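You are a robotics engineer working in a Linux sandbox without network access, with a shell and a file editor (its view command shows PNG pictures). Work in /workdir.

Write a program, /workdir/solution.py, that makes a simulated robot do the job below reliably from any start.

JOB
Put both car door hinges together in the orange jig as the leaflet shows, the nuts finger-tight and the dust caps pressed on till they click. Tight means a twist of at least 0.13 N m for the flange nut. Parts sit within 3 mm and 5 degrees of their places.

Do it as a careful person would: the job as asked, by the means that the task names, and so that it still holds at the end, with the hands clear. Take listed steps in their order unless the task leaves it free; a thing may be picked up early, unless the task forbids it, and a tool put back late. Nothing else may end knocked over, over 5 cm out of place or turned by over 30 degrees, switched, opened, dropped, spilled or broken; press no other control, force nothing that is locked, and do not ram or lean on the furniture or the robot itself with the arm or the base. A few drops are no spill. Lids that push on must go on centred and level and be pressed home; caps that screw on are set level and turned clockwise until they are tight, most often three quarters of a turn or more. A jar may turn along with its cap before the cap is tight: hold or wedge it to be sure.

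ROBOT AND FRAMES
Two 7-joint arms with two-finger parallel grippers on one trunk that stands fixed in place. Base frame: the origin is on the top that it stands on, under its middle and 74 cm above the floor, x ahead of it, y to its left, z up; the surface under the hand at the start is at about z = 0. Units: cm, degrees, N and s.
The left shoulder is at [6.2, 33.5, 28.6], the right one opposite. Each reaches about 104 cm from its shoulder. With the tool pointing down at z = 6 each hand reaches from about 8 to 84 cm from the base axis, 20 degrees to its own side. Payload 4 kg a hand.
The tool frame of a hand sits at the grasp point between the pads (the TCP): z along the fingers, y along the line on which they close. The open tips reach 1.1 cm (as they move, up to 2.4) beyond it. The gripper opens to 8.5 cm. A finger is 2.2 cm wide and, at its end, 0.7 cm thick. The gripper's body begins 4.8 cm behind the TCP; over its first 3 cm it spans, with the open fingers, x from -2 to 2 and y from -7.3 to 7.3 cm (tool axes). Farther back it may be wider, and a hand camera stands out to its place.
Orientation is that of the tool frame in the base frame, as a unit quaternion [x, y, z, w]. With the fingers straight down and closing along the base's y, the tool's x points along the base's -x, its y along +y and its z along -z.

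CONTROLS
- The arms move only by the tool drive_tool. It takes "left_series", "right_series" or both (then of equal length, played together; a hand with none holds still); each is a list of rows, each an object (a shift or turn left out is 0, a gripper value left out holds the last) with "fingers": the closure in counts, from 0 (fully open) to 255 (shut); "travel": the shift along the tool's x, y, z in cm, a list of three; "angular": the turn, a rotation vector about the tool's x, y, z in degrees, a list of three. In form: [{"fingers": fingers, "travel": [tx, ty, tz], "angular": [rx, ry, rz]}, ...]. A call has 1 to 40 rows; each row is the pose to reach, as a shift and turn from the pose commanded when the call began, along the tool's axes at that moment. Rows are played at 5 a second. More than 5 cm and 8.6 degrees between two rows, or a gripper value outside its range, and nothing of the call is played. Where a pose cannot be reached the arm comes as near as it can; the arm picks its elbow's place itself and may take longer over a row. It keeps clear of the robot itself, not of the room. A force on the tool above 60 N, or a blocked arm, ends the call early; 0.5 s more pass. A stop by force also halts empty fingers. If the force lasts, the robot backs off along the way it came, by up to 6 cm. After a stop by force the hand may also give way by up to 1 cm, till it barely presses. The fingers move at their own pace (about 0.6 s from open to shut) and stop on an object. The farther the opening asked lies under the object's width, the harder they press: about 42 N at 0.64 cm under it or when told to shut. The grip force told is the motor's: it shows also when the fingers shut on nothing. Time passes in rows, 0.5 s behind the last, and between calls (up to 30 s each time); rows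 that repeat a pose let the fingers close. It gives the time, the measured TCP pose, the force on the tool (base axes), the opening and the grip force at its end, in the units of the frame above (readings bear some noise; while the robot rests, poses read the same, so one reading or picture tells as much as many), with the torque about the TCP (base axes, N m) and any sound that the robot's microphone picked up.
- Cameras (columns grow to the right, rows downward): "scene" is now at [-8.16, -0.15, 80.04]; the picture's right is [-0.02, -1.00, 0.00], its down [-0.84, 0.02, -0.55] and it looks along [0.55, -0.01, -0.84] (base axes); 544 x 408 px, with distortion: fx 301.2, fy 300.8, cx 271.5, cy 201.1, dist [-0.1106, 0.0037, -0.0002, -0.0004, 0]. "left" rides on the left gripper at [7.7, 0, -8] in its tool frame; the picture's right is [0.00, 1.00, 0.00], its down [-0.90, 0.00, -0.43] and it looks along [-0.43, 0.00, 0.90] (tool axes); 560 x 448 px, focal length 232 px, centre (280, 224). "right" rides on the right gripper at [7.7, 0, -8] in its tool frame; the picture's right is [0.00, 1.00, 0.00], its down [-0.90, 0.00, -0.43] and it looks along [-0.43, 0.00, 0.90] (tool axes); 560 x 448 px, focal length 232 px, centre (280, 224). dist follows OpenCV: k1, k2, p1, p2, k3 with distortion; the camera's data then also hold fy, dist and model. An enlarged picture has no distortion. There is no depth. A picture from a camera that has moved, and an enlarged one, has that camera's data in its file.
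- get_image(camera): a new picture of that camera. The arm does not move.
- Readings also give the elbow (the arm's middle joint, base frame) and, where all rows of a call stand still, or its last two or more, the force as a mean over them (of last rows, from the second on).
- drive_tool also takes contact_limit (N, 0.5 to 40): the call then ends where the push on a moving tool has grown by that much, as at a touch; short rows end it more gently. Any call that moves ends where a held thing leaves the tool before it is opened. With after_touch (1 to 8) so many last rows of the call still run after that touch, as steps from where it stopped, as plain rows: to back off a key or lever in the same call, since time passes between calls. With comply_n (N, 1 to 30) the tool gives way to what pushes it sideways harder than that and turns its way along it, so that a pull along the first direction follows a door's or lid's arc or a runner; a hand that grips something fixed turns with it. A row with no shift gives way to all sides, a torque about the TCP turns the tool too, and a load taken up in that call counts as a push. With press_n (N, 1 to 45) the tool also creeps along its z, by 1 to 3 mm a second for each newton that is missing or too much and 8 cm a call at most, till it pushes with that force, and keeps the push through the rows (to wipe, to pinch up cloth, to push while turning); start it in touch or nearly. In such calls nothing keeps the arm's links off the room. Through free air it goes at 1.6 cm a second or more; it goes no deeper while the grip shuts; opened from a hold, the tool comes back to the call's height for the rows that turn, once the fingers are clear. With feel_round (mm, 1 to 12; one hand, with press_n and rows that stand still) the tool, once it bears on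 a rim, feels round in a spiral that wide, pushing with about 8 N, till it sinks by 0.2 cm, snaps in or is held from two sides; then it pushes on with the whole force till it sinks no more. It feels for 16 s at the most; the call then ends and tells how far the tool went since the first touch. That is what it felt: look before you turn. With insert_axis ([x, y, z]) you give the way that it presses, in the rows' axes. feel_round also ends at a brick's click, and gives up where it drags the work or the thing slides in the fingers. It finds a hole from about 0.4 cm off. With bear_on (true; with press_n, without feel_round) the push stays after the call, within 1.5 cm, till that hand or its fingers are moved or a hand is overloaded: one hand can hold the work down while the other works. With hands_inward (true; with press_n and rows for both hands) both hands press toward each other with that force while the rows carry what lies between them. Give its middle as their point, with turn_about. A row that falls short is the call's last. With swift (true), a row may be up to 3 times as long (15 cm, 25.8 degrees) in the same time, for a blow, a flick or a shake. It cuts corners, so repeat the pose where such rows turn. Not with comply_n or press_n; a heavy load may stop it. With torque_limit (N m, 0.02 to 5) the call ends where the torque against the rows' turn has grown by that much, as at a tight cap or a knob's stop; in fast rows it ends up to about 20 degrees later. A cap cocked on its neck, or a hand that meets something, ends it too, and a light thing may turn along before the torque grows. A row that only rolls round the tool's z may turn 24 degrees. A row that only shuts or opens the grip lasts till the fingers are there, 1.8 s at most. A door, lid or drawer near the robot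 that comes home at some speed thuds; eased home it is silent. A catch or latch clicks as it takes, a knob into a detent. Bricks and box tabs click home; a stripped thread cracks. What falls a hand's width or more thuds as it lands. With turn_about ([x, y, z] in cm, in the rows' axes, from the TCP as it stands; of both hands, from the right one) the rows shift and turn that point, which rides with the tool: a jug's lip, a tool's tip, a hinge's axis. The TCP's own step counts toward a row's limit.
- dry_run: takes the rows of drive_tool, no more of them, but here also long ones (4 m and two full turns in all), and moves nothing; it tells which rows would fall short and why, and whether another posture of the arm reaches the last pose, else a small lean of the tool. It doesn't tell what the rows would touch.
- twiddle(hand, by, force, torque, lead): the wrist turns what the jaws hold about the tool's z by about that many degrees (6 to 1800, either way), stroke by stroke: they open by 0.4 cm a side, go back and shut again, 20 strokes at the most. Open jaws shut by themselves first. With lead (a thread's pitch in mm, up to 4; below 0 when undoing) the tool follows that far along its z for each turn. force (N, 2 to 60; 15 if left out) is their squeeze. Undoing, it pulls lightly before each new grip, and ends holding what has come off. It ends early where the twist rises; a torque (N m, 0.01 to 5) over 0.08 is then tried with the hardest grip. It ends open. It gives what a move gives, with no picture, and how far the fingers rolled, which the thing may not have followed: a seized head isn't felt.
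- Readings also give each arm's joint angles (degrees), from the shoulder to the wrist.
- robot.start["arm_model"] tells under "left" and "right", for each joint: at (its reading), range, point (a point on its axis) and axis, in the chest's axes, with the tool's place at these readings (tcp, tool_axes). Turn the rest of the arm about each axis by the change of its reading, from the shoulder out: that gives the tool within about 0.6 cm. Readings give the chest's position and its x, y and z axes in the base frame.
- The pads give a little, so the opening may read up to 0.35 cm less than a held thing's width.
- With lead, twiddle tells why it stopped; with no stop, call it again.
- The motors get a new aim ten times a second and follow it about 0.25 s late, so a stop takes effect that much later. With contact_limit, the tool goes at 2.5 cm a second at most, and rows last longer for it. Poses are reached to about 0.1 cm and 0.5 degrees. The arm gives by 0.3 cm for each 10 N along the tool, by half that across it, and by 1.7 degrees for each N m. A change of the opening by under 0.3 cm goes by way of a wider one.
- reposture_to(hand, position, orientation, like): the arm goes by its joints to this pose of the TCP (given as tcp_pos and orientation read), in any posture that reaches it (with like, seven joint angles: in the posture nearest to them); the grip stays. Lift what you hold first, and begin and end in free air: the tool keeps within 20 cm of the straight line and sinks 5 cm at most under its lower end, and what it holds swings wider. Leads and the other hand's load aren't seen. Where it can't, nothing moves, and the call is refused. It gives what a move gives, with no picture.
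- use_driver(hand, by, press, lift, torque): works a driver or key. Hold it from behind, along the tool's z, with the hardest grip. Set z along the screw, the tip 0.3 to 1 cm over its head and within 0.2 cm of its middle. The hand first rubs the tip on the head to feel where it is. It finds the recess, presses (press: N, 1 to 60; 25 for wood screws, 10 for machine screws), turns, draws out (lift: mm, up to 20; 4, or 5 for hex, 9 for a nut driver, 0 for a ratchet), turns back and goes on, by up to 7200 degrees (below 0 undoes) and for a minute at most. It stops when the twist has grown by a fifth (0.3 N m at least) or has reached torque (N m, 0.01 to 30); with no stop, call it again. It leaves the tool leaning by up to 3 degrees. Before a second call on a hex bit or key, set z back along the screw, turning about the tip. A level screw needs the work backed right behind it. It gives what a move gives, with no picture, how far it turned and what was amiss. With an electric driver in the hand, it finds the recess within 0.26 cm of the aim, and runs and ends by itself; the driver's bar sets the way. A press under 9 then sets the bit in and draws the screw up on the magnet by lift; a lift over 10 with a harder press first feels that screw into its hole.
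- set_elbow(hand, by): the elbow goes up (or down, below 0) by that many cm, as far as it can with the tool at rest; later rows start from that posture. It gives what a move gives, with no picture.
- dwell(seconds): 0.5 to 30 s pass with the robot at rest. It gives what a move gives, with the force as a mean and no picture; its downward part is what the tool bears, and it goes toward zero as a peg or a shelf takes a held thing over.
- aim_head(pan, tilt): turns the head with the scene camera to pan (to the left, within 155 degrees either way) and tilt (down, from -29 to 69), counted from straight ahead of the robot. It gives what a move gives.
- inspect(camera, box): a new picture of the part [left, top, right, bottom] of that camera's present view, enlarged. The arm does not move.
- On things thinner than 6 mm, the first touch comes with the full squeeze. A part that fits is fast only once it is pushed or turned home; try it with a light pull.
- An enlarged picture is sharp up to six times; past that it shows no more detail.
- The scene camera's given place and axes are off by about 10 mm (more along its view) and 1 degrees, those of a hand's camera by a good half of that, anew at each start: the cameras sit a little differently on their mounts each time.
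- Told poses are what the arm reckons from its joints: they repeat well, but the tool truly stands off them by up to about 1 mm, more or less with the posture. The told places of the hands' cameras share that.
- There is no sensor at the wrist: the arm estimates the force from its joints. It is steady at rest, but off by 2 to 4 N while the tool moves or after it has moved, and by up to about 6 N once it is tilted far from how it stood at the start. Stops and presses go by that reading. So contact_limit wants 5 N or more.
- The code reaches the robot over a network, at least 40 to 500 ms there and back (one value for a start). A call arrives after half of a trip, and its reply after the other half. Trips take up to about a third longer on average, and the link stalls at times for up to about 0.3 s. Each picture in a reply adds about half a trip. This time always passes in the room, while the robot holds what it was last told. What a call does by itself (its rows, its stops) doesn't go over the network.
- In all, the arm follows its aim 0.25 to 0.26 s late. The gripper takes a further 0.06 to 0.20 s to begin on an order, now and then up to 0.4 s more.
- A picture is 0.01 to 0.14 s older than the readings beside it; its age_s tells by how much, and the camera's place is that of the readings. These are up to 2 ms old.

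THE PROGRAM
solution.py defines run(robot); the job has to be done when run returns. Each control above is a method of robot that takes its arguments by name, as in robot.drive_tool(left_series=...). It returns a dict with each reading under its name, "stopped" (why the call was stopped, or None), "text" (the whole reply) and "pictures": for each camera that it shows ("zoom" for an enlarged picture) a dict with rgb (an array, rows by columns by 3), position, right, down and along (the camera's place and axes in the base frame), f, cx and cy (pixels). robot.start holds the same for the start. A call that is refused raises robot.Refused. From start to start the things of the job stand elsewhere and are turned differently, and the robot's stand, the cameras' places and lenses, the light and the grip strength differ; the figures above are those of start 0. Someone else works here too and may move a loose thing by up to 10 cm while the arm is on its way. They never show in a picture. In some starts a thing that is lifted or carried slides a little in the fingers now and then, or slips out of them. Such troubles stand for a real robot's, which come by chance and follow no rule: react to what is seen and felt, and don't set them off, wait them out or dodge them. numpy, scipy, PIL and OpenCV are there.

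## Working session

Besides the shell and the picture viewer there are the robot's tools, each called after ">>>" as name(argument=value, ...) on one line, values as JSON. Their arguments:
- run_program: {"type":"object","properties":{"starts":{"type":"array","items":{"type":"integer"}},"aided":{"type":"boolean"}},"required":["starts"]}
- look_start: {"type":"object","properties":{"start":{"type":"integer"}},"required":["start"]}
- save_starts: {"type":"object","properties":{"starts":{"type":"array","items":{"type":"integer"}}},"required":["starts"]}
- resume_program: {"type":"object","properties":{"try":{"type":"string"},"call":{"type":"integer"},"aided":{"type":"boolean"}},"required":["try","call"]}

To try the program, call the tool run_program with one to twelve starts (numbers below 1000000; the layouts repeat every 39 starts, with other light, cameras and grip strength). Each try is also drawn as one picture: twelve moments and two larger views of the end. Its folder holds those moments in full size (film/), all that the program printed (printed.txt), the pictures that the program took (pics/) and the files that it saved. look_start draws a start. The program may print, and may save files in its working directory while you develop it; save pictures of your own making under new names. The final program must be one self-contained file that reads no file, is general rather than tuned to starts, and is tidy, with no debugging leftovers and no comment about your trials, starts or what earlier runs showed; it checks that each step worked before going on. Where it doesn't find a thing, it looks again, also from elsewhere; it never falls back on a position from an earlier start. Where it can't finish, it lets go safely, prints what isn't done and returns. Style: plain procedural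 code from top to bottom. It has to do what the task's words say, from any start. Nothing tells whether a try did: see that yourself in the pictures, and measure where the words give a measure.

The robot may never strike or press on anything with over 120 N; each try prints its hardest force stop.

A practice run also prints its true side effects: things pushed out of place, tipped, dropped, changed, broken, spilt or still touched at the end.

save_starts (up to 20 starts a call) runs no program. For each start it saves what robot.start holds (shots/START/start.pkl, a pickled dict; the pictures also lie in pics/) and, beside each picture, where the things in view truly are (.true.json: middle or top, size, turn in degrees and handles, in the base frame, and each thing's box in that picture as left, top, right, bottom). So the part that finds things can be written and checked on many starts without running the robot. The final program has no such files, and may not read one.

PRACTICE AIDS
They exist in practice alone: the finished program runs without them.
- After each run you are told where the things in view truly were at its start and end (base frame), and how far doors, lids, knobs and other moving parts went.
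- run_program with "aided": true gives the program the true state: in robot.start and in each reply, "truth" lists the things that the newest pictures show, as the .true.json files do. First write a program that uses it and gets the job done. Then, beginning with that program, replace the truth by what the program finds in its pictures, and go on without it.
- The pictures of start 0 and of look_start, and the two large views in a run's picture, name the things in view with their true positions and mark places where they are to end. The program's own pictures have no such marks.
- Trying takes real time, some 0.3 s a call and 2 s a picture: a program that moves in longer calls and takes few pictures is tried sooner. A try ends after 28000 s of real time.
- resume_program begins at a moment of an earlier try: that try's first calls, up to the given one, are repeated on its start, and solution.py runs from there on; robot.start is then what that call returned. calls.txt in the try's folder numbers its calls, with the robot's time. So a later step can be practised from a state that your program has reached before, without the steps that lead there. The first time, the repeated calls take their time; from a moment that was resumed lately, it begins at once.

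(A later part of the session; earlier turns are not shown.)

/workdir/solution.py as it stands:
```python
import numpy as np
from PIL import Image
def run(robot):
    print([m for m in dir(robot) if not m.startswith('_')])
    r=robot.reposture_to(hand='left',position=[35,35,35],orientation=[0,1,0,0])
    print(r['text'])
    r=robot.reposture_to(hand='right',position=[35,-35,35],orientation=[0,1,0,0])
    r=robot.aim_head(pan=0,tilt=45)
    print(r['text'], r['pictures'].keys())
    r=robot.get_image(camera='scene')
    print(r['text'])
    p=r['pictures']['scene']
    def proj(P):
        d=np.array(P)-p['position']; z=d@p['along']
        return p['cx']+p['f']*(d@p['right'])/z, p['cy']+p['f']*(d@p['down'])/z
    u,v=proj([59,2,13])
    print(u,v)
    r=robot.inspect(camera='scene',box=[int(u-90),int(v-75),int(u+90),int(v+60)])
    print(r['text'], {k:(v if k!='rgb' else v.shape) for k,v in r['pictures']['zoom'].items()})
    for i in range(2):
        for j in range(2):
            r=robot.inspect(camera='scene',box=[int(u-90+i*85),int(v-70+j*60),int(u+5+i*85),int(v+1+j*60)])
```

```bash
cd /workdir; ls runs/*/ runs/*/pics; cat runs/002_start7/calls.txt
```

```text
runs/002_start7/:
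calls.txt
film
film.png
pics
printed.txt
solution.py

runs/002_start7/pics:
000_left.json
000_left.png
000_right.json
000_right.png
000_scene.json
000_scene.png
005_scene.json
005_scene.png
006_zoom.json
006_zoom.png
007_zoom.json
007_zoom.png
008_zoom.json
008_zoom.png
009_zoom.json
009_zoom.png
010_zoom.json
010_zoom.png
1 2.9 s reposture_to
2 6.4 s reposture_to
3 7.8 s aim_head
4 7.8 s get_image
5 8.0 s inspect
6 8.1 s inspect
7 8.2 s inspect
8 8.3 s inspect
9 8.5 s inspect
```

View /workdir/runs/002_start7/pics/006_zoom.png

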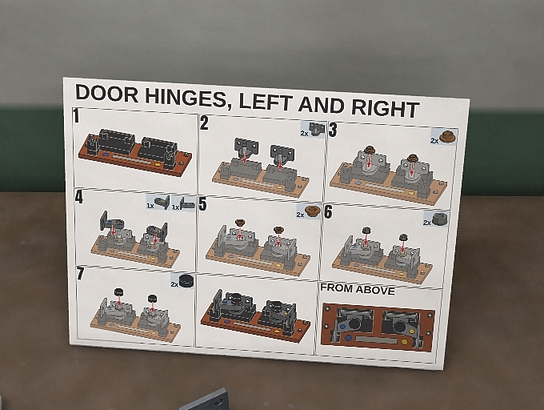

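View /workdir/runs/002_start7/film.png

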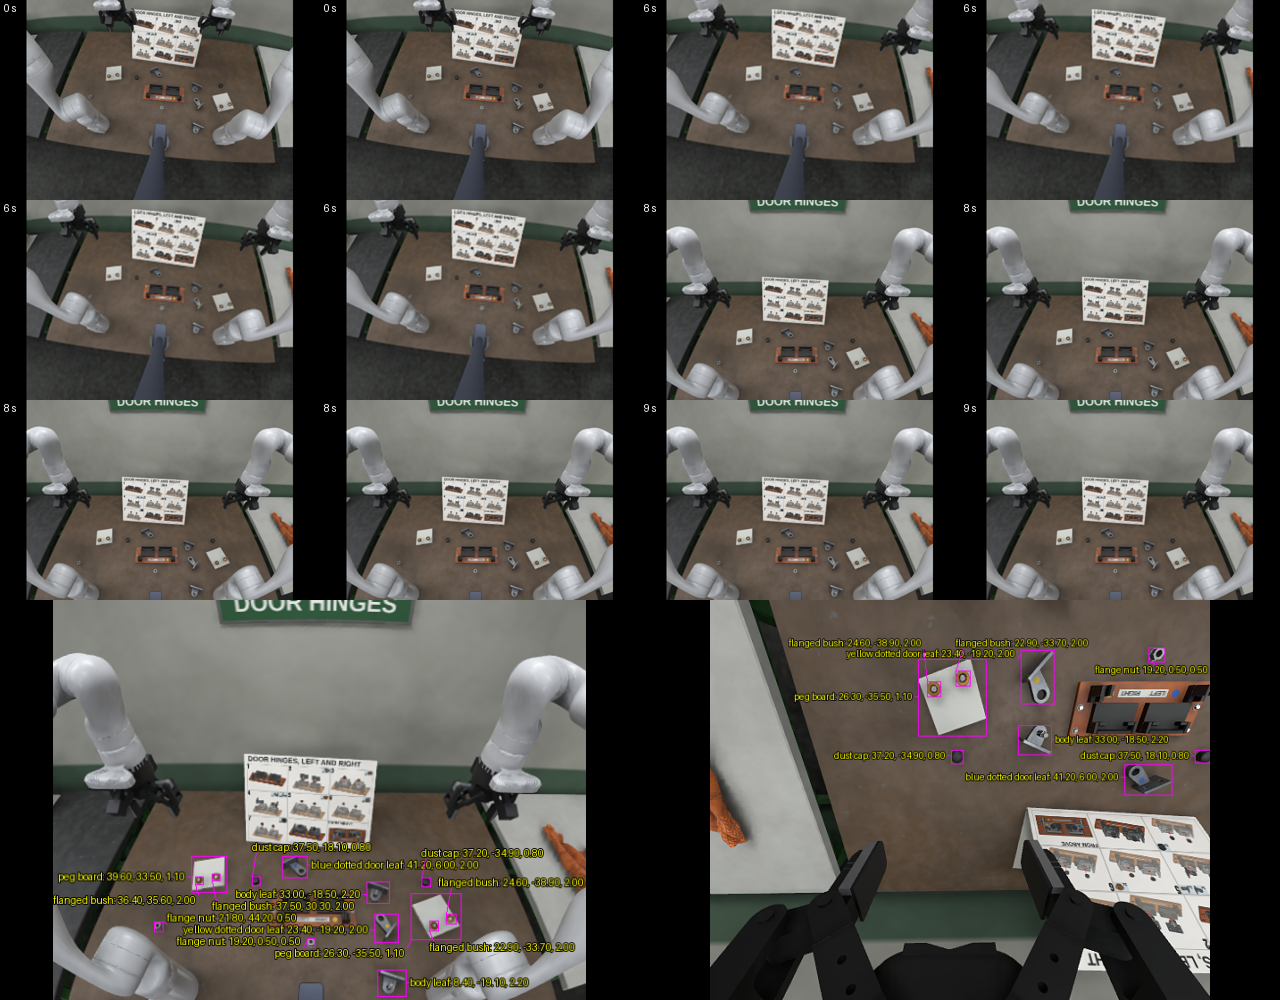

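```bash
cd /workdir; cat > lib0.py <<'EOF'
import numpy as np
from scipy.spatial.transform import Rotation as Rot
def down(yaw):
    # tool x along base direction yaw
    c,s=np.cos(np.radians(yaw)),np.sin(np.radians(yaw))
    return np.array([[c,s,0],[s,-c,0],[0,0,-1.]])
def proj(p,P):
    d=np.array(P,float)-p['position']; z=d@p['along']
    return p['cx']+p['f']*(d@p['right'])/z, p['cy']+p['f']*(d@p['down'])/z
def zoom(robot,cam,P,half):
    p=robot.get_image(camera=cam)['pictures'][cam]
    u,v=proj(p,P)
    return robot.inspect(camera=cam,box=[int(u-half*1.25),int(v-half),int(u+half*1.25),int(v+half)])
EOF
cat lib0.py > solution.py; cat >> solution.py <<'EOF'
def run(robot):
    r=robot.reposture_to(hand='left',position=[35,35,35],orientation=[0,1,0,0])
    # camera upright, looking at the leaflet
    R=Rot.from_euler('y',-75,degrees=True).as_matrix()@down(0)
    r=robot.reposture_to(hand='right',position=[38,0,25],orientation=list(Rot.from_matrix(R).as_quat()))
    print(r['text'])
    p=robot.get_image(camera='right')['pictures']['right']
    c=np.array([60.7,2,13.3])
    yaw=np.radians(-94)
    ex=np.array([np.cos(yaw),np.sin(yaw),0]); ey=np.array([-np.sin(yaw),np.cos(yaw),0])
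    for i,zz in enumerate([19.5,11.5,4]):
        for j,xx in enumerate([-13.3,0,13.3]):
            P=c+ex*xx+ey*(-9.6+zz*0.55); P[2]=zz
            u,v=proj(p,P); print(u,v)
            u2,v2=proj(p,P+ex*7.5)
            h=abs(u2-u)
            robot.inspect(camera='right',box=[int(u-h),int(v-h*.8),int(u+h),int(v+h*.8)])
EOF
```

```text
(no output)
```

>>> run_program(starts=[7], aided=true)

```text
start 7: the program ran to its end; ended at 12 s after 12 calls; force stops 0; side effects: none; picture: runs/004_start7/film.png
truly, at the start (base frame, cm): body leaf middle [33.0, -18.5, 2.2], turned -113.0 degrees; blue dotted door leaf middle [41.2, 6.0, 2.0], turned -151.0 degrees; flanged bush middle [36.4, 35.6, 2.0], turned 102.0 degrees; flanged bush middle [37.5, 30.3, 2.0], turned 102.0 degrees; body leaf middle [8.4, -19.1, 2.2], turned -109.0 degrees; yellow dotted door leaf middle [23.4, -19.2, 2.0], turned -131.0 degrees; flanged bush middle [22.9, -33.7, 2.0], turned 108.0 degrees; flanged bush middle [24.6, -38.9, 2.0], turned 108.0 degrees; flange nut middle [21.8, 44.2, 0.5], turned -146.0 degrees; dust cap middle [37.5, 18.1, 0.8], turned -128.0 degrees; flange nut middle [19.2, 0.5, 0.5], turned 7.0 degrees; dust cap middle [37.2, -34.9, 0.8], turned -127.0 degrees; leaflet middle [60.7, 2.0, 13.3], turned -94.0 degrees; peg board middle [39.6, 33.5, 1.1], turned -78.0 degrees; peg board middle [26.3, -35.5, 1.1], turned -72.0 degrees
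truly, at the end (base frame, cm): body leaf middle [33.0, -18.5, 2.2], turned -113.0 degrees; blue dotted door leaf middle [41.2, 6.0, 2.0], turned -151.0 degrees; flanged bush middle [36.4, 35.6, 2.0], turned 102.0 degrees; flanged bush middle [37.5, 30.3, 2.0], turned 102.0 degrees; body leaf middle [8.4, -19.1, 2.2], turned -109.0 degrees; yellow dotted door leaf middle [23.4, -19.2, 2.0], turned -131.0 degrees; flange nut middle [21.8, 44.2, 0.5], turned -146.0 degrees; dust cap middle [37.5, 18.1, 0.8], turned -128.0 degrees; flange nut middle [19.2, 0.5, 0.5], turned 7.0 degrees; dust cap middle [37.2, -34.9, 0.8], turned -127.0 degrees; leaflet middle [60.7, 2.0, 13.3], turned -94.0 degrees; peg board middle [39.6, 33.5, 1.1], turned -78.0 degrees
clock: 10.7
left_tcp_pos: [35.06, 34.96, 34.98]
left_orientation: [-0.001, 1.0, 0.002, 0.0]
left_force: [0.8, 0.4, 0.6]
left_ft_torque: [-0.34, 0.28, -0.06]
left_finger_gap: 8.52
left_grasp_force: 0.1
left_joint angles: [-79.2, 26.1, -106.2, 99.8, 25.1, 88.3, 150.4]
left_elbow: [8.0, 50.88, 66.61]
right_tcp_pos: [38.0, -0.01, 24.99]
right_orientation: [0.793, -0.001, 0.61, -0.001]
right_force: [-2.6, 4.3, 0.5]
right_ft_torque: [-0.23, 0.13, -0.79]
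right_finger_gap: 8.52
right_grasp_force: 0.1
right_joint angles: [104.4, 36.5, 24.7, 129.2, -93.1, -60.2, 17.6]
right_elbow: [0.3, -8.4, 62.3]
chest position: [-0.01, -0.01, 28.59]
chest axes: [[1.0, 0.0, 0.0], [0.0, 1.0, 0.0], [0.0, 0.0, 1.0]]
head pan, tilt: [5.1, 66.4]
173.0086414845129 165.84888382756841
265.95397293545767 168.7284993304402
363.1702223518158 171.74043564375728
176.71332750569152 228.43124278902366
264.7229133970646 232.48523329198952
356.5536962476348 236.7152398053212
179.8477539131952 281.3803449399935
263.6836263510193 286.3100448773721
350.98062199949663 291.443265078555
```

```bash
cd /workdir; cat > mont.py <<'EOF'
import sys
from PIL import Image, ImageDraw
def mont(files,out,cols=3,scale=1.0,label=True):
    ims=[Image.open(f).convert('RGB') for f in files]
    w=int(max(i.width for i in ims)*scale); h=int(max(i.height for i in ims)*scale)
    rows=(len(ims)+cols-1)//cols
    W=Image.new('RGB',(w*cols,h*rows))
    for k,i in enumerate(ims):
        if scale!=1: i=i.resize((int(i.width*scale),int(i.height*scale)),Image.LANCZOS)
        if label: ImageDraw.Draw(i).text((3,3),files[k].split('/')[-1],fill=(255,0,255))
        W.paste(i,(w*(k%cols),h*(k//cols)))
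    W.save(out)
if __name__=='__main__':
    mont(sys.argv[4:],sys.argv[1],int(sys.argv[2]),float(sys.argv[3]))
EOF
python3 mont.py /tmp/m.png 3 1 runs/004_start7/pics/*zoom.png
```

```text
(no output)
```

View /tmp/m.png

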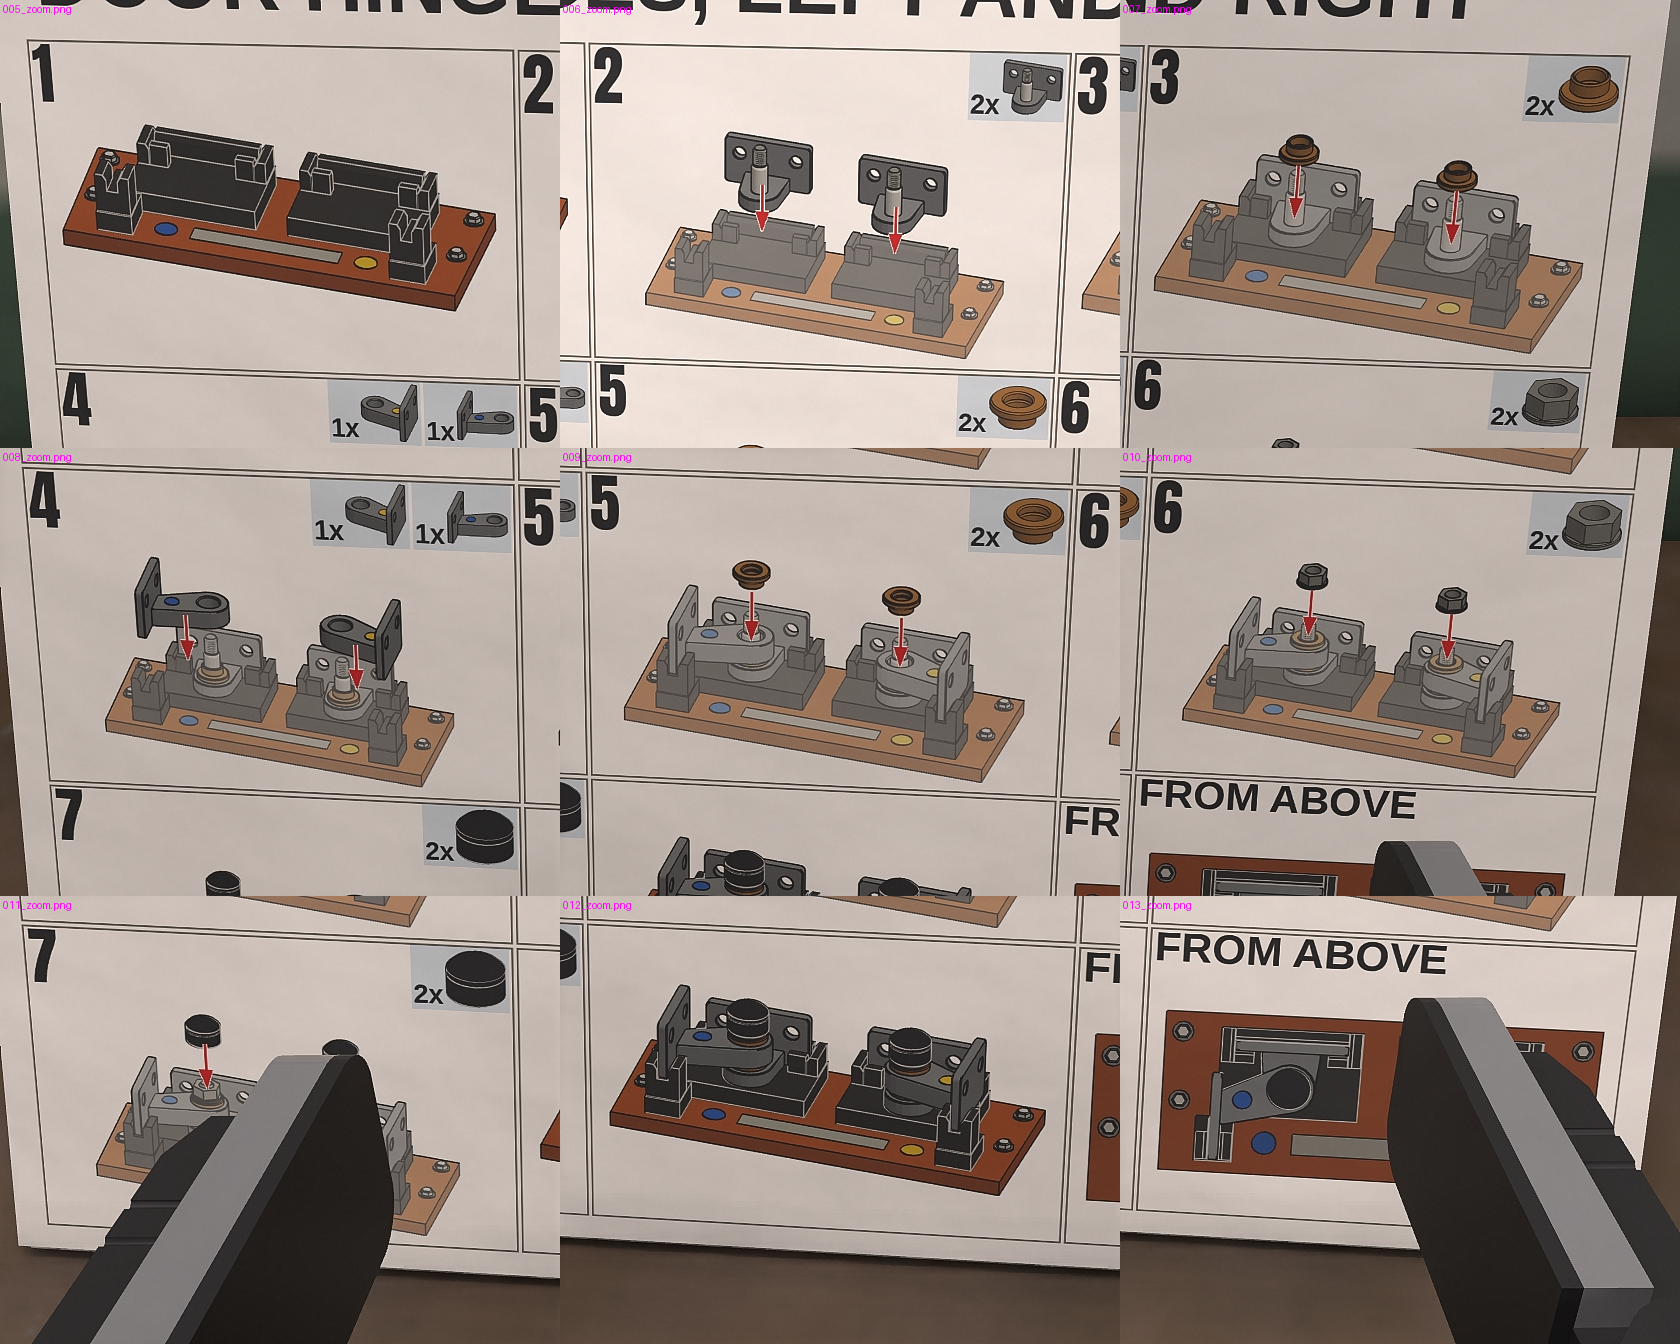

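```bash
cd /workdir; python3 mont.py /tmp/m0.png 4 0.85 $(for i in $(seq 18 29); do echo shots/$i/pics/000_scene.png; done);  python3 mont.py /tmp/m1.png 3 0.85 $(for i in $(seq 30 38); do echo shots/$i/pics/000_scene.png; done)
python3 -c "
import json,pickle,numpy as np
for s in range(39):
    seen={}
    for c in ['scene','left','right']:
        for t in json.load(open(f'/workdir/shots/{s}/pics/000_{c}.true.json'))['things']:
            seen[(t['name'],tuple(t['centre']))]=t
    d=pickle.load(open(f'shots/{s}/start.pkl','rb'))
    print(s,len(seen),'L',np.round(d['left_tcp_pos']),'R',np.round(d['right_tcp_pos']),'cam',np.round(d['pictures']['scene']['position']),d['head pan, tilt'],'leaflet',[(t['centre'][:2],t['yaw']) for t in seen.values() if t['name']=='leaflet'], 'f',d['pictures']['left']['f'],d['pictures']['right']['f'])
    for k,t in sorted(seen.items()):
        if t['name'] not in('flanged bush',) and (abs(t['foot_top_z'][0])>0.05 or t['tilt']!=0): print('      RAISED',t['name'],t['centre'],t['tilt'],t['foot_top_z'])
        if np.hypot(*t['centre'][:2])>70 or np.hypot(*t['centre'][:2])<14 or t['centre'][0]<5: print('      FAR/NEAR',t['name'],t['centre'])
"
```

```text
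0 14 L [45.  7. 36.] R [ 46. -29.  35.] cam [-8. -0. 80.] [-1.1, 56.9] leaflet [([64.6, 21.0], 2.0)] f 231.7 231.7
      FAR/NEAR body leaf [89.5, -17.9, 2.2]
      FAR/NEAR flange nut [71.1, 3.2, 0.5]
      FAR/NEAR flanged bush [77.3, -0.4, 2.0]
      FAR/NEAR flanged bush [82.4, -2.2, 2.0]
      FAR/NEAR yellow dotted door leaf [73.2, -14.3, 2.0]
1 15 L [52. 35. 30.] R [37. -6. 31.] cam [-9. -0. 79.] [-3.3, 61.2] leaflet [([60.6, -3.9], -98.0)] f 231.7 231.7
      RAISED dust cap [25.5, -0.7, 1.8] 0 [1.0, 2.7]
2 15 L [45. 31. 35.] R [46. -6. 28.] cam [-10.  -1.  79.] [-9.8, 67.4] leaflet [([61.8, 11.1], -95.0)] f 231.7 231.7
3 13 L [36. 11. 36.] R [ 48. -26.  26.] cam [-9. -3. 80.] [-25.6, 57.2] leaflet [([63.6, -12.4], -97.0)] f 231.7 231.7
4 15 L [39. 49. 30.] R [37.  5. 34.] cam [-10.   1.  79.] [6.7, 68.3] leaflet [([58.8, 2.6], -87.0)] f 231.7 231.7
      FAR/NEAR dust cap [11.4, 1.3, 0.8]
      RAISED dust cap [29.0, 34.9, 1.6] 0 [0.8, 2.5]
      FAR/NEAR yellow dotted door leaf [4.6, -10.4, 2.0]
5 15 L [44. 14. 25.] R [ 43. -16.  35.] cam [-10.   1.  79.] [6.1, 67.9] leaflet [([62.7, -8.0], -98.0)] f 231.7 231.7
6 11 L [46. -5. 36.] R [ 43. -61.  31.] cam [-10.  -2.  79.] [-20.1, 66.4] leaflet [] f 231.7 231.7
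      FAR/NEAR dust cap [0.0, 16.6, 0.8]
      FAR/NEAR flange nut [8.8, -8.5, 0.5]
7 15 L [41. 21. 35.] R [ 50. -20.  28.] cam [-10.   1.  79.] [5.1, 66.4] leaflet [([60.7, 2.0], -94.0)] f 231.7 231.7
8 15 L [48. 32. 33.] R [45. -9. 28.] cam [-9. -0. 79.] [-2.6, 64.4] leaflet [([65.0, -4.9], -94.0)] f 231.7 231.7
      FAR/NEAR dust cap [10.0, 3.8, 0.8]
9 14 L [40. 24. 29.] R [45. -9. 26.] cam [-8.  1. 81.] [5.9, 53.2] leaflet [([45.2, -25.8], -173.0)] f 231.7 231.7
      FAR/NEAR body leaf [72.7, -14.7, 2.2]
      FAR/NEAR dust cap [82.4, 21.5, 0.8]
      FAR/NEAR flanged bush [75.1, 11.8, 2.0]
      FAR/NEAR flanged bush [79.6, 14.8, 2.0]
10 13 L [53. 37. 31.] R [ 44. -14.  34.] cam [-8.  1. 80.] [4.1, 53.9] leaflet [([50.3, -27.4], -179.0)] f 231.7 231.7
      FAR/NEAR blue dotted door leaf [70.6, -5.1, 2.0]
      FAR/NEAR body leaf [92.6, 20.1, 2.2]
      FAR/NEAR dust cap [70.3, 3.7, 0.8]
      FAR/NEAR flange nut [82.5, -0.9, 0.5]
      FAR/NEAR flanged bush [74.3, 16.4, 2.0]
11 15 L [44. 13. 26.] R [ 49. -24.  30.] cam [-10.  -1.  79.] [-6.3, 68.8] leaflet [([62.3, -8.5], -95.0)] f 231.7 231.7
      FAR/NEAR body leaf [8.3, -9.7, 2.2]
12 15 L [45. 30. 32.] R [46. -6. 27.] cam [-9. -1. 80.] [-8.1, 60.4] leaflet [([63.7, -1.4], -93.0)] f 231.7 231.7
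      FAR/NEAR body leaf [11.7, 6.0, 2.2]
      RAISED dust cap [32.6, 11.3, 1.8] 2 [0.9, 2.7]
13 14 L [55. 46. 26.] R [38.  0. 26.] cam [-9.  1. 79.] [5.2, 63.6] leaflet [([61.3, 15.2], -85.0)] f 231.7 231.7
14 15 L [47. 53. 26.] R [45.  8. 29.] cam [-10.   2.  79.] [16.8, 64.4] leaflet [([62.0, -2.8], -79.0)] f 231.7 231.7
15 15 L [48. 26. 34.] R [ 44. -14.  27.] cam [-9. -1. 79.] [-6.1, 61.6] leaflet [([61.9, -18.8], -97.0)] f 231.7 231.7
      FAR/NEAR body leaf [4.1, -13.5, 2.2]
16 15 L [46. 29. 26.] R [ 50. -22.  30.] cam [-10.   0.  79.] [3.0, 66.9] leaflet [([63.5, -4.6], -96.0)] f 231.7 231.7
17 15 L [51. 36. 28.] R [ 44. -13.  29.] cam [-8. -2. 80.] [-11.3, 54.6] leaflet [([61.1, 1.9], -94.0)] f 231.7 231.7
      RAISED dust cap [23.6, -6.0, 1.8] 0 [1.0, 2.7]
18 15 L [37. 28. 35.] R [46. -6. 26.] cam [-9. -1. 80.] [-8.6, 60.9] leaflet [([62.7, 4.5], -87.0)] f 231.7 231.7
19 14 L [47. 42. 36.] R [38.  1. 35.] cam [-9.  1. 79.] [5.9, 62.1] leaflet [([61.5, 11.3], -85.0)] f 231.7 231.7
20 15 L [37.  8. 35.] R [ 49. -23.  28.] cam [-9. -1. 79.] [-12.0, 62.5] leaflet [([63.4, -9.6], -94.0)] f 231.7 231.7
21 14 L [43. 56. 34.] R [37.  3. 33.] cam [-9.  1. 79.] [4.8, 63.5] leaflet [([55.6, 7.6], -88.0)] f 231.7 231.7
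      RAISED dust cap [20.2, 18.4, 0.8] 180 [0.0, 1.7]
      RAISED flange nut [25.4, 38.3, 1.3] 0 [0.8, 1.8]
22 15 L [43. 17. 32.] R [ 44. -15.  33.] cam [-10.  -1.  79.] [-10.8, 68.8] leaflet [([62.3, -8.0], -95.0)] f 231.7 231.7
      RAISED flange nut [24.5, -3.1, 1.5] 0 [1.0, 2.0]
23 15 L [42. 18. 35.] R [ 43. -16.  26.] cam [-9.  0. 79.] [0.4, 64.9] leaflet [([62.0, -10.3], -91.0)] f 231.7 231.7
24 15 L [42. 18. 35.] R [ 48. -26.  32.] cam [-10.  -0.  79.] [-2.6, 68.1] leaflet [([61.0, 4.9], -87.0)] f 231.7 231.7
      FAR/NEAR body leaf [11.1, -0.8, 2.2]
25 15 L [42. 20. 35.] R [ 43. -17.  36.] cam [-9. -0. 79.] [-3.9, 61.9] leaflet [([60.2, 7.1], -83.0)] f 231.7 231.7
26 13 L [44. 15. 26.] R [ 50. -20.  28.] cam [-9. -2. 79.] [-13.9, 64.6] leaflet [([52.9, -21.3], -81.0)] f 231.7 231.7
      RAISED dust cap [17.4, -20.5, 1.3] 33 [-0.1, 2.8]
      RAISED dust cap [33.6, 18.4, 1.6] 0 [0.8, 2.5]
27 15 L [47. 26. 35.] R [37. -8. 35.] cam [-9.  0. 79.] [0.1, 63.9] leaflet [([56.1, -6.4], -97.0)] f 231.7 231.7
      RAISED dust cap [19.2, -5.4, 0.8] 180 [0.0, 1.7]
28 15 L [47. 50. 28.] R [38.  1. 26.] cam [-9.  1. 79.] [9.3, 64.3] leaflet [([58.2, 10.9], -90.0)] f 231.7 231.7
      RAISED flange nut [24.6, 12.9, 1.0] 47 [-0.3, 2.4]
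29 15 L [50. 35. 32.] R [38. -3. 29.] cam [-9. -0. 79.] [-3.6, 61.4] leaflet [([51.9, -11.7], -88.0)] f 231.7 231.7
      RAISED dust cap [27.9, 11.2, 1.8] 0 [1.0, 2.7]
30 15 L [48. 26. 28.] R [ 44. -12.  26.] cam [-9. -0. 79.] [-0.5, 61.6] leaflet [([62.5, -4.4], -97.0)] f 231.7 231.7
31 15 L [53. 28. 28.] R [ 43. -16.  31.] cam [-9. -1. 79.] [-9.0, 64.4] leaflet [([64.6, -2.1], -85.0)] f 231.7 231.7
32 14 L [54.  6. 29.] R [ 36. -29.  35.] cam [-9. -2. 79.] [-13.3, 61.3] leaflet [([61.0, -5.2], -82.0)] f 231.7 231.7
      RAISED flange nut [25.6, -9.8, 1.5] 0 [1.0, 2.0]
33 15 L [53. 38. 30.] R [37. -8. 36.] cam [-9. -0. 79.] [-3.5, 63.4] leaflet [([61.3, -0.5], -92.0)] f 231.7 231.7
      RAISED dust cap [44.8, -30.0, 0.8] 180 [0.0, 1.7]
      FAR/NEAR flange nut [12.0, 0.5, 0.5]
34 14 L [42. 19. 30.] R [ 49. -24.  27.] cam [-8. -3. 80.] [-20.7, 54.9] leaflet [([61.4, 25.2], 3.0)] f 231.7 231.7
      FAR/NEAR dust cap [73.2, -15.8, 0.8]
      FAR/NEAR flange nut [91.1, -11.0, 0.5]
      FAR/NEAR flanged bush [80.1, -9.6, 2.0]
      FAR/NEAR flanged bush [85.5, -9.1, 2.0]
35 15 L [40. 43. 34.] R [38. -1. 30.] cam [-9.  0. 79.] [1.7, 65.9] leaflet [([60.4, 10.1], -83.0)] f 231.7 231.7
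      RAISED flange nut [20.5, -32.5, 1.3] 0 [0.8, 1.8]
36 15 L [53. 44. 30.] R [45. -9. 29.] cam [-10.   2.  79.] [15.4, 68.8] leaflet [([56.5, 1.9], -98.0)] f 231.7 231.7
      FAR/NEAR blue dotted door leaf [12.3, 4.2, 2.0]
      RAISED flange nut [21.0, 19.5, 0.5] 180 [0.0, 1.0]
37 14 L [48. 58. 26.] R [38. -1. 33.] cam [-10.   1.  79.] [7.5, 67.3] leaflet [([54.8, 7.8], -89.0)] f 231.7 231.7
      FAR/NEAR body leaf [3.1, 13.5, 2.2]
      RAISED dust cap [32.4, -4.6, 0.8] 180 [0.0, 1.7]
38 15 L [52. 29. 26.] R [ 44. -14.  28.] cam [-9. -0. 79.] [-2.7, 63.3] leaflet [([59.7, -8.9], -87.0)] f 231.7 231.7
      FAR/NEAR blue dotted door leaf [9.7, -8.1, 2.0]
      RAISED dust cap [18.5, -3.6, 1.8] 0 [1.0, 2.7]
```

View /tmp/m0.png

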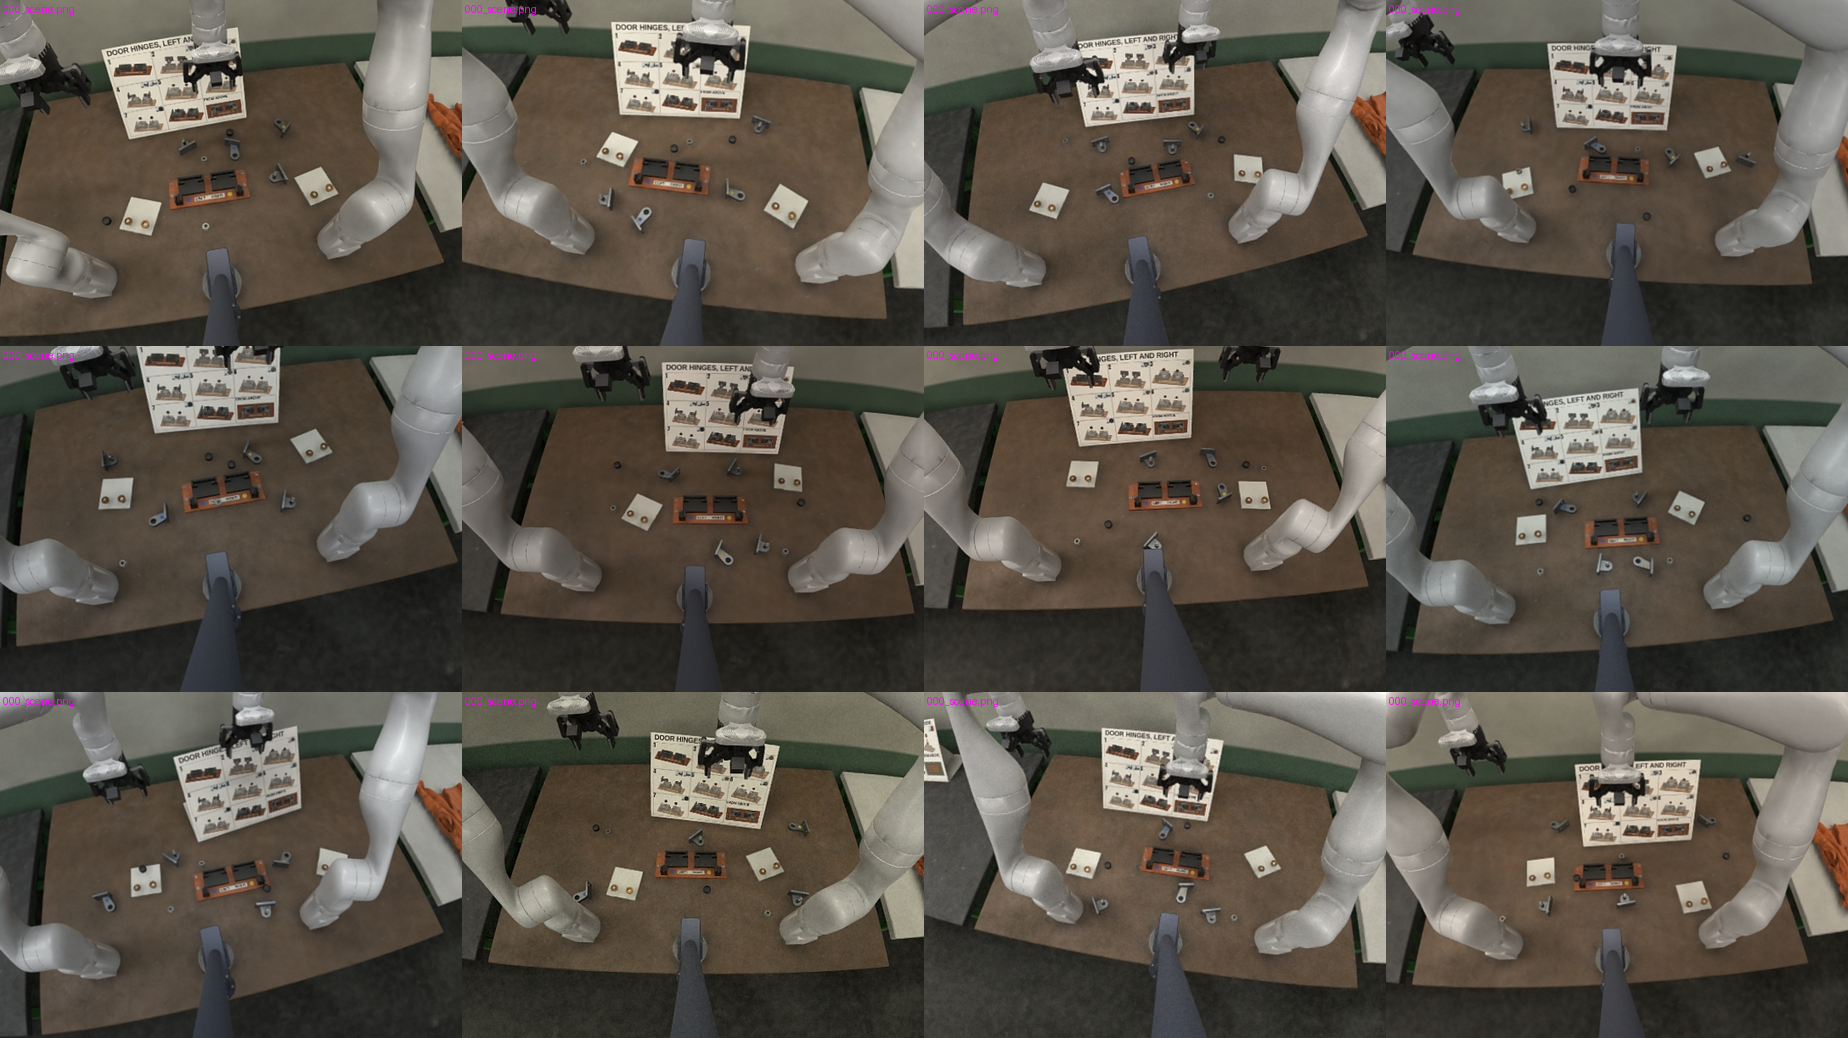

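View /tmp/m1.png

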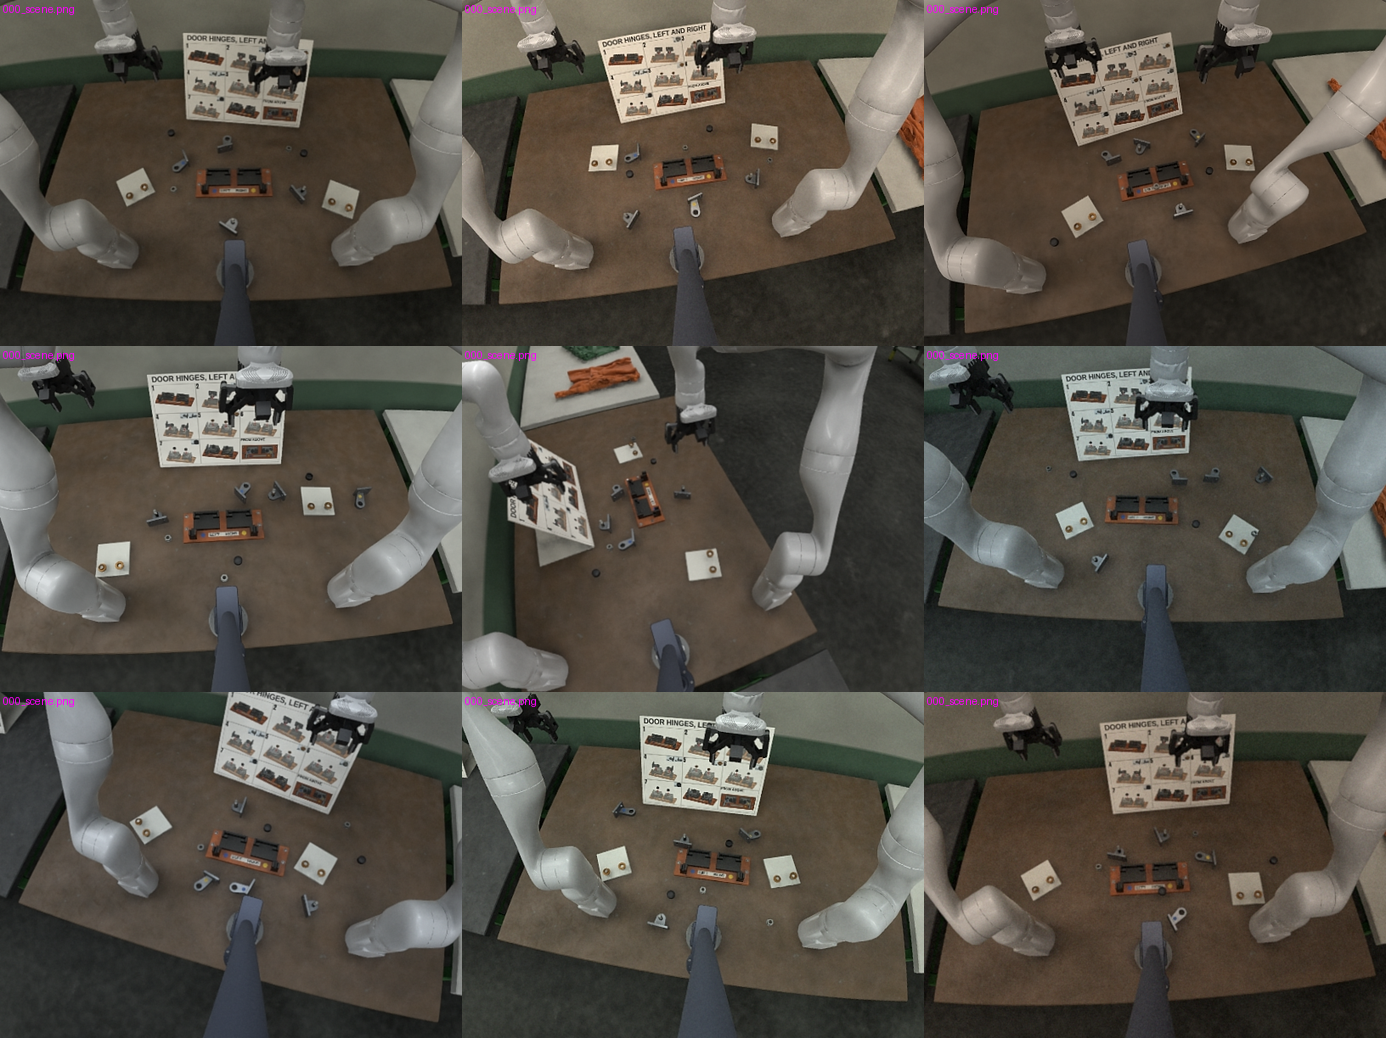

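```bash
cd /workdir; cat > lib0.py <<'EOF'
import numpy as np, pickle, time
from scipy.spatial.transform import Rotation as Rot
ST={}
def down(yaw):
    c,s=np.cos(np.radians(yaw)),np.sin(np.radians(yaw))
    return np.array([[c,s,0],[s,-c,0],[0,0,-1.]])
def Ry(a): return Rot.from_euler('y',a,degrees=True).as_matrix()
def Rx(a): return Rot.from_euler('x',a,degrees=True).as_matrix()
def Rz(a): return Rot.from_euler('z',a,degrees=True).as_matrix()
def proj(p,P):
    d=np.array(P,float)-p['position']; z=d@p['along']
    return p['cx']+p['f']*(d@p['right'])/z, p['cy']+p['f']*(d@p['down'])/z
def pose(h):
    r=ST['r']; return np.array(r[h+'_tcp_pos']),Rot.from_quat(r[h+'_orientation']).as_matrix()
def keep(r):
    if 'left_tcp_pos' in r: ST['r']=r
    return r
def move(robot,h,P,R,step=3.0,fingers=None,**kw):
    p0,R0=pose(h)
    t=R0.T@(np.array(P,float)-p0); w=Rot.from_matrix(R0.T@R).as_rotvec(degrees=True)
    n=int(max(np.linalg.norm(t)/step,np.linalg.norm(w)/8))+1
    rows=[dict(travel=list(t*k/n),angular=list(w*k/n)) for k in range(1,n+1)]
    rows.append(rows[-1])
    if fingers is not None:
        for x in rows: x['fingers']=fingers
    return keep(robot.drive_tool(**{h+'_series':rows},**kw))
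def repo(robot,h,P,R,**kw):
    return keep(robot.reposture_to(hand=h,position=[float(x) for x in P],orientation=list(Rot.from_matrix(R).as_quat()),**kw))
CAMP=np.array([7.7,0,-8]); CAMR=np.array([[0,1,0],[-.903,0,-.43],[-.43,0,.903]])
def campic(h):
    p,R=pose(h)
    return dict(position=p+R@CAMP,right=R@CAMR[0],down=R@CAMR[1],along=R@CAMR[2],f=231.7,cx=280,cy=224)
SH=[]
def zoom(robot,h,P,halfcm,tag=''):
    p=campic(h); u,v=proj(p,P); hh=max(37.4,halfcm*231.7/((np.array(P)-p['position'])@p['along']))
    r=robot.inspect(camera=h,box=[int(u-hh*1.25),int(v-hh),int(u+hh*1.25),int(v+hh)])
    SH.append(dict(tag=tag,hand=h,pic=r['pictures']['zoom'],pose=pose(h),gap=ST['r'][h+'_finger_gap']))
    return r
def full(robot,h,tag=''):
    r=robot.get_image(camera=h)
    SH.append(dict(tag=tag,hand=h,pic=r['pictures'][h],pose=pose(h),gap=ST['r'][h+'_finger_gap']))
    return r
EOF
cat lib0.py > solution.py; cat >> solution.py <<'EOF'
def run(robot):
    keep(robot.start)
    t=time.time()
    r=repo(robot,'left',[35,40,35],down(180))
    r=repo(robot,'right',[27,-2,20],down(180))
    r=move(robot,'right',[27,-2,14],down(180))
    print(r['text'],r.keys(),r['pictures'].keys(),time.time()-t)
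    r=full(robot,'right'); print(r.keys(), r['pictures']['right']['position'], r['pictures']['right']['right'])
    print(r.get('truth'))
    r=robot.dry_run(right_series=[dict(travel=[-70,0,0])]); print(r)
    r=robot.dry_run(right_series=[dict(travel=[0,0,0],angular=[0,0,90]),dict(travel=[0,0,0],angular=[0,0,170])]); print(r)
    for c in [40,80,120,160,200,220,230,240,255,0]:
        r=keep(robot.drive_tool(right_series=[dict(fingers=c)]))
        print(c,r['right_finger_gap'],r['right_grasp_force'],r['clock'],r['right_tcp_pos'],r['right_orientation'])
        if c in(120,200,255): full(robot,'right')
    print(time.time()-t)
    pickle.dump(SH,open('sh.pkl','wb'))
EOF
```

```text
(no output)
```

>>> run_program(starts=[7], aided=true)

```text
start 7: the program ran to its end; ended at 19 s after 19 calls; force stops 0; side effects: none; picture: runs/005_start7/film.png
truly, at the start (base frame, cm): body leaf middle [33.0, -18.5, 2.2], turned -113.0 degrees; blue dotted door leaf middle [41.2, 6.0, 2.0], turned -151.0 degrees; flanged bush middle [36.4, 35.6, 2.0], turned 102.0 degrees; flanged bush middle [37.5, 30.3, 2.0], turned 102.0 degrees; body leaf middle [8.4, -19.1, 2.2], turned -109.0 degrees; yellow dotted door leaf middle [23.4, -19.2, 2.0], turned -131.0 degrees; flanged bush middle [22.9, -33.7, 2.0], turned 108.0 degrees; flanged bush middle [24.6, -38.9, 2.0], turned 108.0 degrees; flange nut middle [21.8, 44.2, 0.5], turned -146.0 degrees; dust cap middle [37.5, 18.1, 0.8], turned -128.0 degrees; flange nut middle [19.2, 0.5, 0.5], turned 7.0 degrees; dust cap middle [37.2, -34.9, 0.8], turned -127.0 degrees; leaflet middle [60.7, 2.0, 13.3], turned -94.0 degrees; peg board middle [39.6, 33.5, 1.1], turned -78.0 degrees; peg board middle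 [26.3, -35.5, 1.1], turned -72.0 degrees
truly, at the end (base frame, cm): body leaf middle [33.0, -18.5, 2.2], turned -113.0 degrees; blue dotted door leaf middle [41.2, 6.0, 2.0], turned -151.0 degrees; flanged bush middle [36.4, 35.6, 2.0], turned 102.0 degrees; flanged bush middle [37.5, 30.3, 2.0], turned 102.0 degrees; body leaf middle [8.4, -19.1, 2.2], turned -109.0 degrees; yellow dotted door leaf middle [23.4, -19.2, 2.0], turned -131.0 degrees; flanged bush middle [22.9, -33.7, 2.0], turned 108.0 degrees; flanged bush middle [24.6, -38.9, 2.0], turned 108.0 degrees; flange nut middle [21.8, 44.2, 0.5], turned -146.0 degrees; dust cap middle [37.5, 18.1, 0.8], turned -128.0 degrees; flange nut middle [19.2, 0.5, 0.5], turned 7.0 degrees; dust cap middle [37.2, -34.9, 0.8], turned -127.0 degrees; leaflet middle [60.7, 2.0, 13.3], turned -94.0 degrees; peg board middle [39.6, 33.5, 1.1], turned -78.0 degrees; peg board middle [26.3, -35.5, 1.1], turned -72.0 degrees
'centre': [41.2, 6.0, 2.0], 'size': [5.9, 6.1, 4.0], 'yaw': -151.0, 'tilt': 0, 'foot_top_z': [0.0, 4.0]}, {'name': 'flanged bush', 'centre': [36.4, 35.6, 2.0], 'size': [2.4, 2.3, 1.0], 'yaw': 102.0, 'tilt': 180, 'foot_top_z': [1.5, 2.6]}, {'name': 'flanged bush', 'centre': [37.5, 30.3, 2.0], 'size': [2.4, 2.3, 1.0], 'yaw': 102.0, 'tilt': 0, 'foot_top_z': [1.5, 2.6]}, {'name': 'body leaf', 'centre': [8.4, -19.1, 2.2], 'size': [6.4, 4.3, 4.4], 'yaw': -109.0, 'tilt': 0, 'foot_top_z': [0.0, 4.4]}, {'name': 'yellow dotted door leaf', 'centre': [23.4, -19.2, 2.0], 'size': [5.9, 6.1, 4.0], 'yaw': -131.0, 'tilt': 0, 'foot_top_z': [0.0, 4.0]}, {'name': 'flanged bush', 'centre': [22.9, -33.7, 2.0], 'size': [2.4, 2.3, 1.0], 'yaw': 108.0, 'tilt': 180, 'foot_top_z': [1.5, 2.6]}, {'name': 'flanged bush', 'centre':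 [24.6, -38.9, 2.0], 'size': [2.4, 2.3, 1.0], 'yaw': 108.0, 'tilt': 0, 'foot_top_z': [1.5, 2.6]}, {'name': 'flange nut', 'centre': [21.8, 44.2, 0.5], 'size': [2.1, 2.1, 1.0], 'yaw': -146.0, 'tilt': 0, 'foot_top_z': [0.0, 1.0]}, {'name': 'dust cap', 'centre': [37.5, 18.1, 0.8], 'size': [2.5, 2.5, 1.6], 'yaw': -128.0, 'tilt': 0, 'foot_top_z': [0.0, 1.7]}, {'name': 'flange nut', 'centre': [19.2, 0.5, 0.5], 'size': [2.1, 2.1, 1.0], 'yaw': 7.0, 'tilt': 0, 'foot_top_z': [0.0, 1.0]}, {'name': 'dust cap', 'centre': [37.2, -34.9, 0.8], 'size': [2.5, 2.5, 1.6], 'yaw': -127.0, 'tilt': 0, 'foot_top_z': [0.0, 1.7]}, {'name': 'leaflet', 'centre': [60.7, 2.0, 13.3], 'size': [42.0, 19.3, 26.5], 'yaw': -94.0, 'tilt': 0, 'foot_top_z': [0.0, 26.5]}, {'name': 'peg board', 'centre': [39.6, 33.5, 1.1], 'size': [10.0, 10.4, 2.1], 'yaw': -78.0, 'tilt': 0, 'foot_top_z': [0.0, 2.1]}, {'name': 'peg board', 'centre': [26.3, -35.5, 1.1], 'size': [10.0, 10.4, 2.1], 'yaw': -72.0, 'tilt': 0, 'foot_top_z': [0.0, 2.1]}], 'pictures': {}}
40 7.24 0.1 8.5 [26.97, -1.97, 14.02] [0.002, 1.0, 0.0, -0.002]
80 5.84 0.0 9.5 [26.98, -1.97, 14.02] [0.002, 1.0, 0.0, -0.002]
120 4.52 0.0 10.5 [26.98, -1.97, 14.01] [0.002, 1.0, 0.0, -0.002]
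160 3.2 0.1 11.6 [26.98, -1.97, 14.01] [0.002, 1.0, 0.0, -0.002]
200 1.8 0.0 12.8 [26.98, -1.97, 14.01] [0.002, 1.0, 0.0, -0.002]
220 1.12 0.1 13.8 [26.98, -1.97, 14.01] [0.002, 1.0, 0.0, -0.002]
230 0.76 0.2 15.1 [26.98, -1.97, 14.02] [0.002, 1.0, 0.0, -0.002]
240 0.56 0.0 16.4 [26.97, -1.97, 14.01] [0.002, 1.0, 0.0, -0.002]
255 0.0 30.6 17.4 [26.97, -1.97, 14.01] [0.002, 1.0, 0.0, -0.002]
0 8.52 0.0 19.1 [26.97, -1.97, 14.0] [0.001, 1.0, 0.0, -0.002]
23.061455965042114
```

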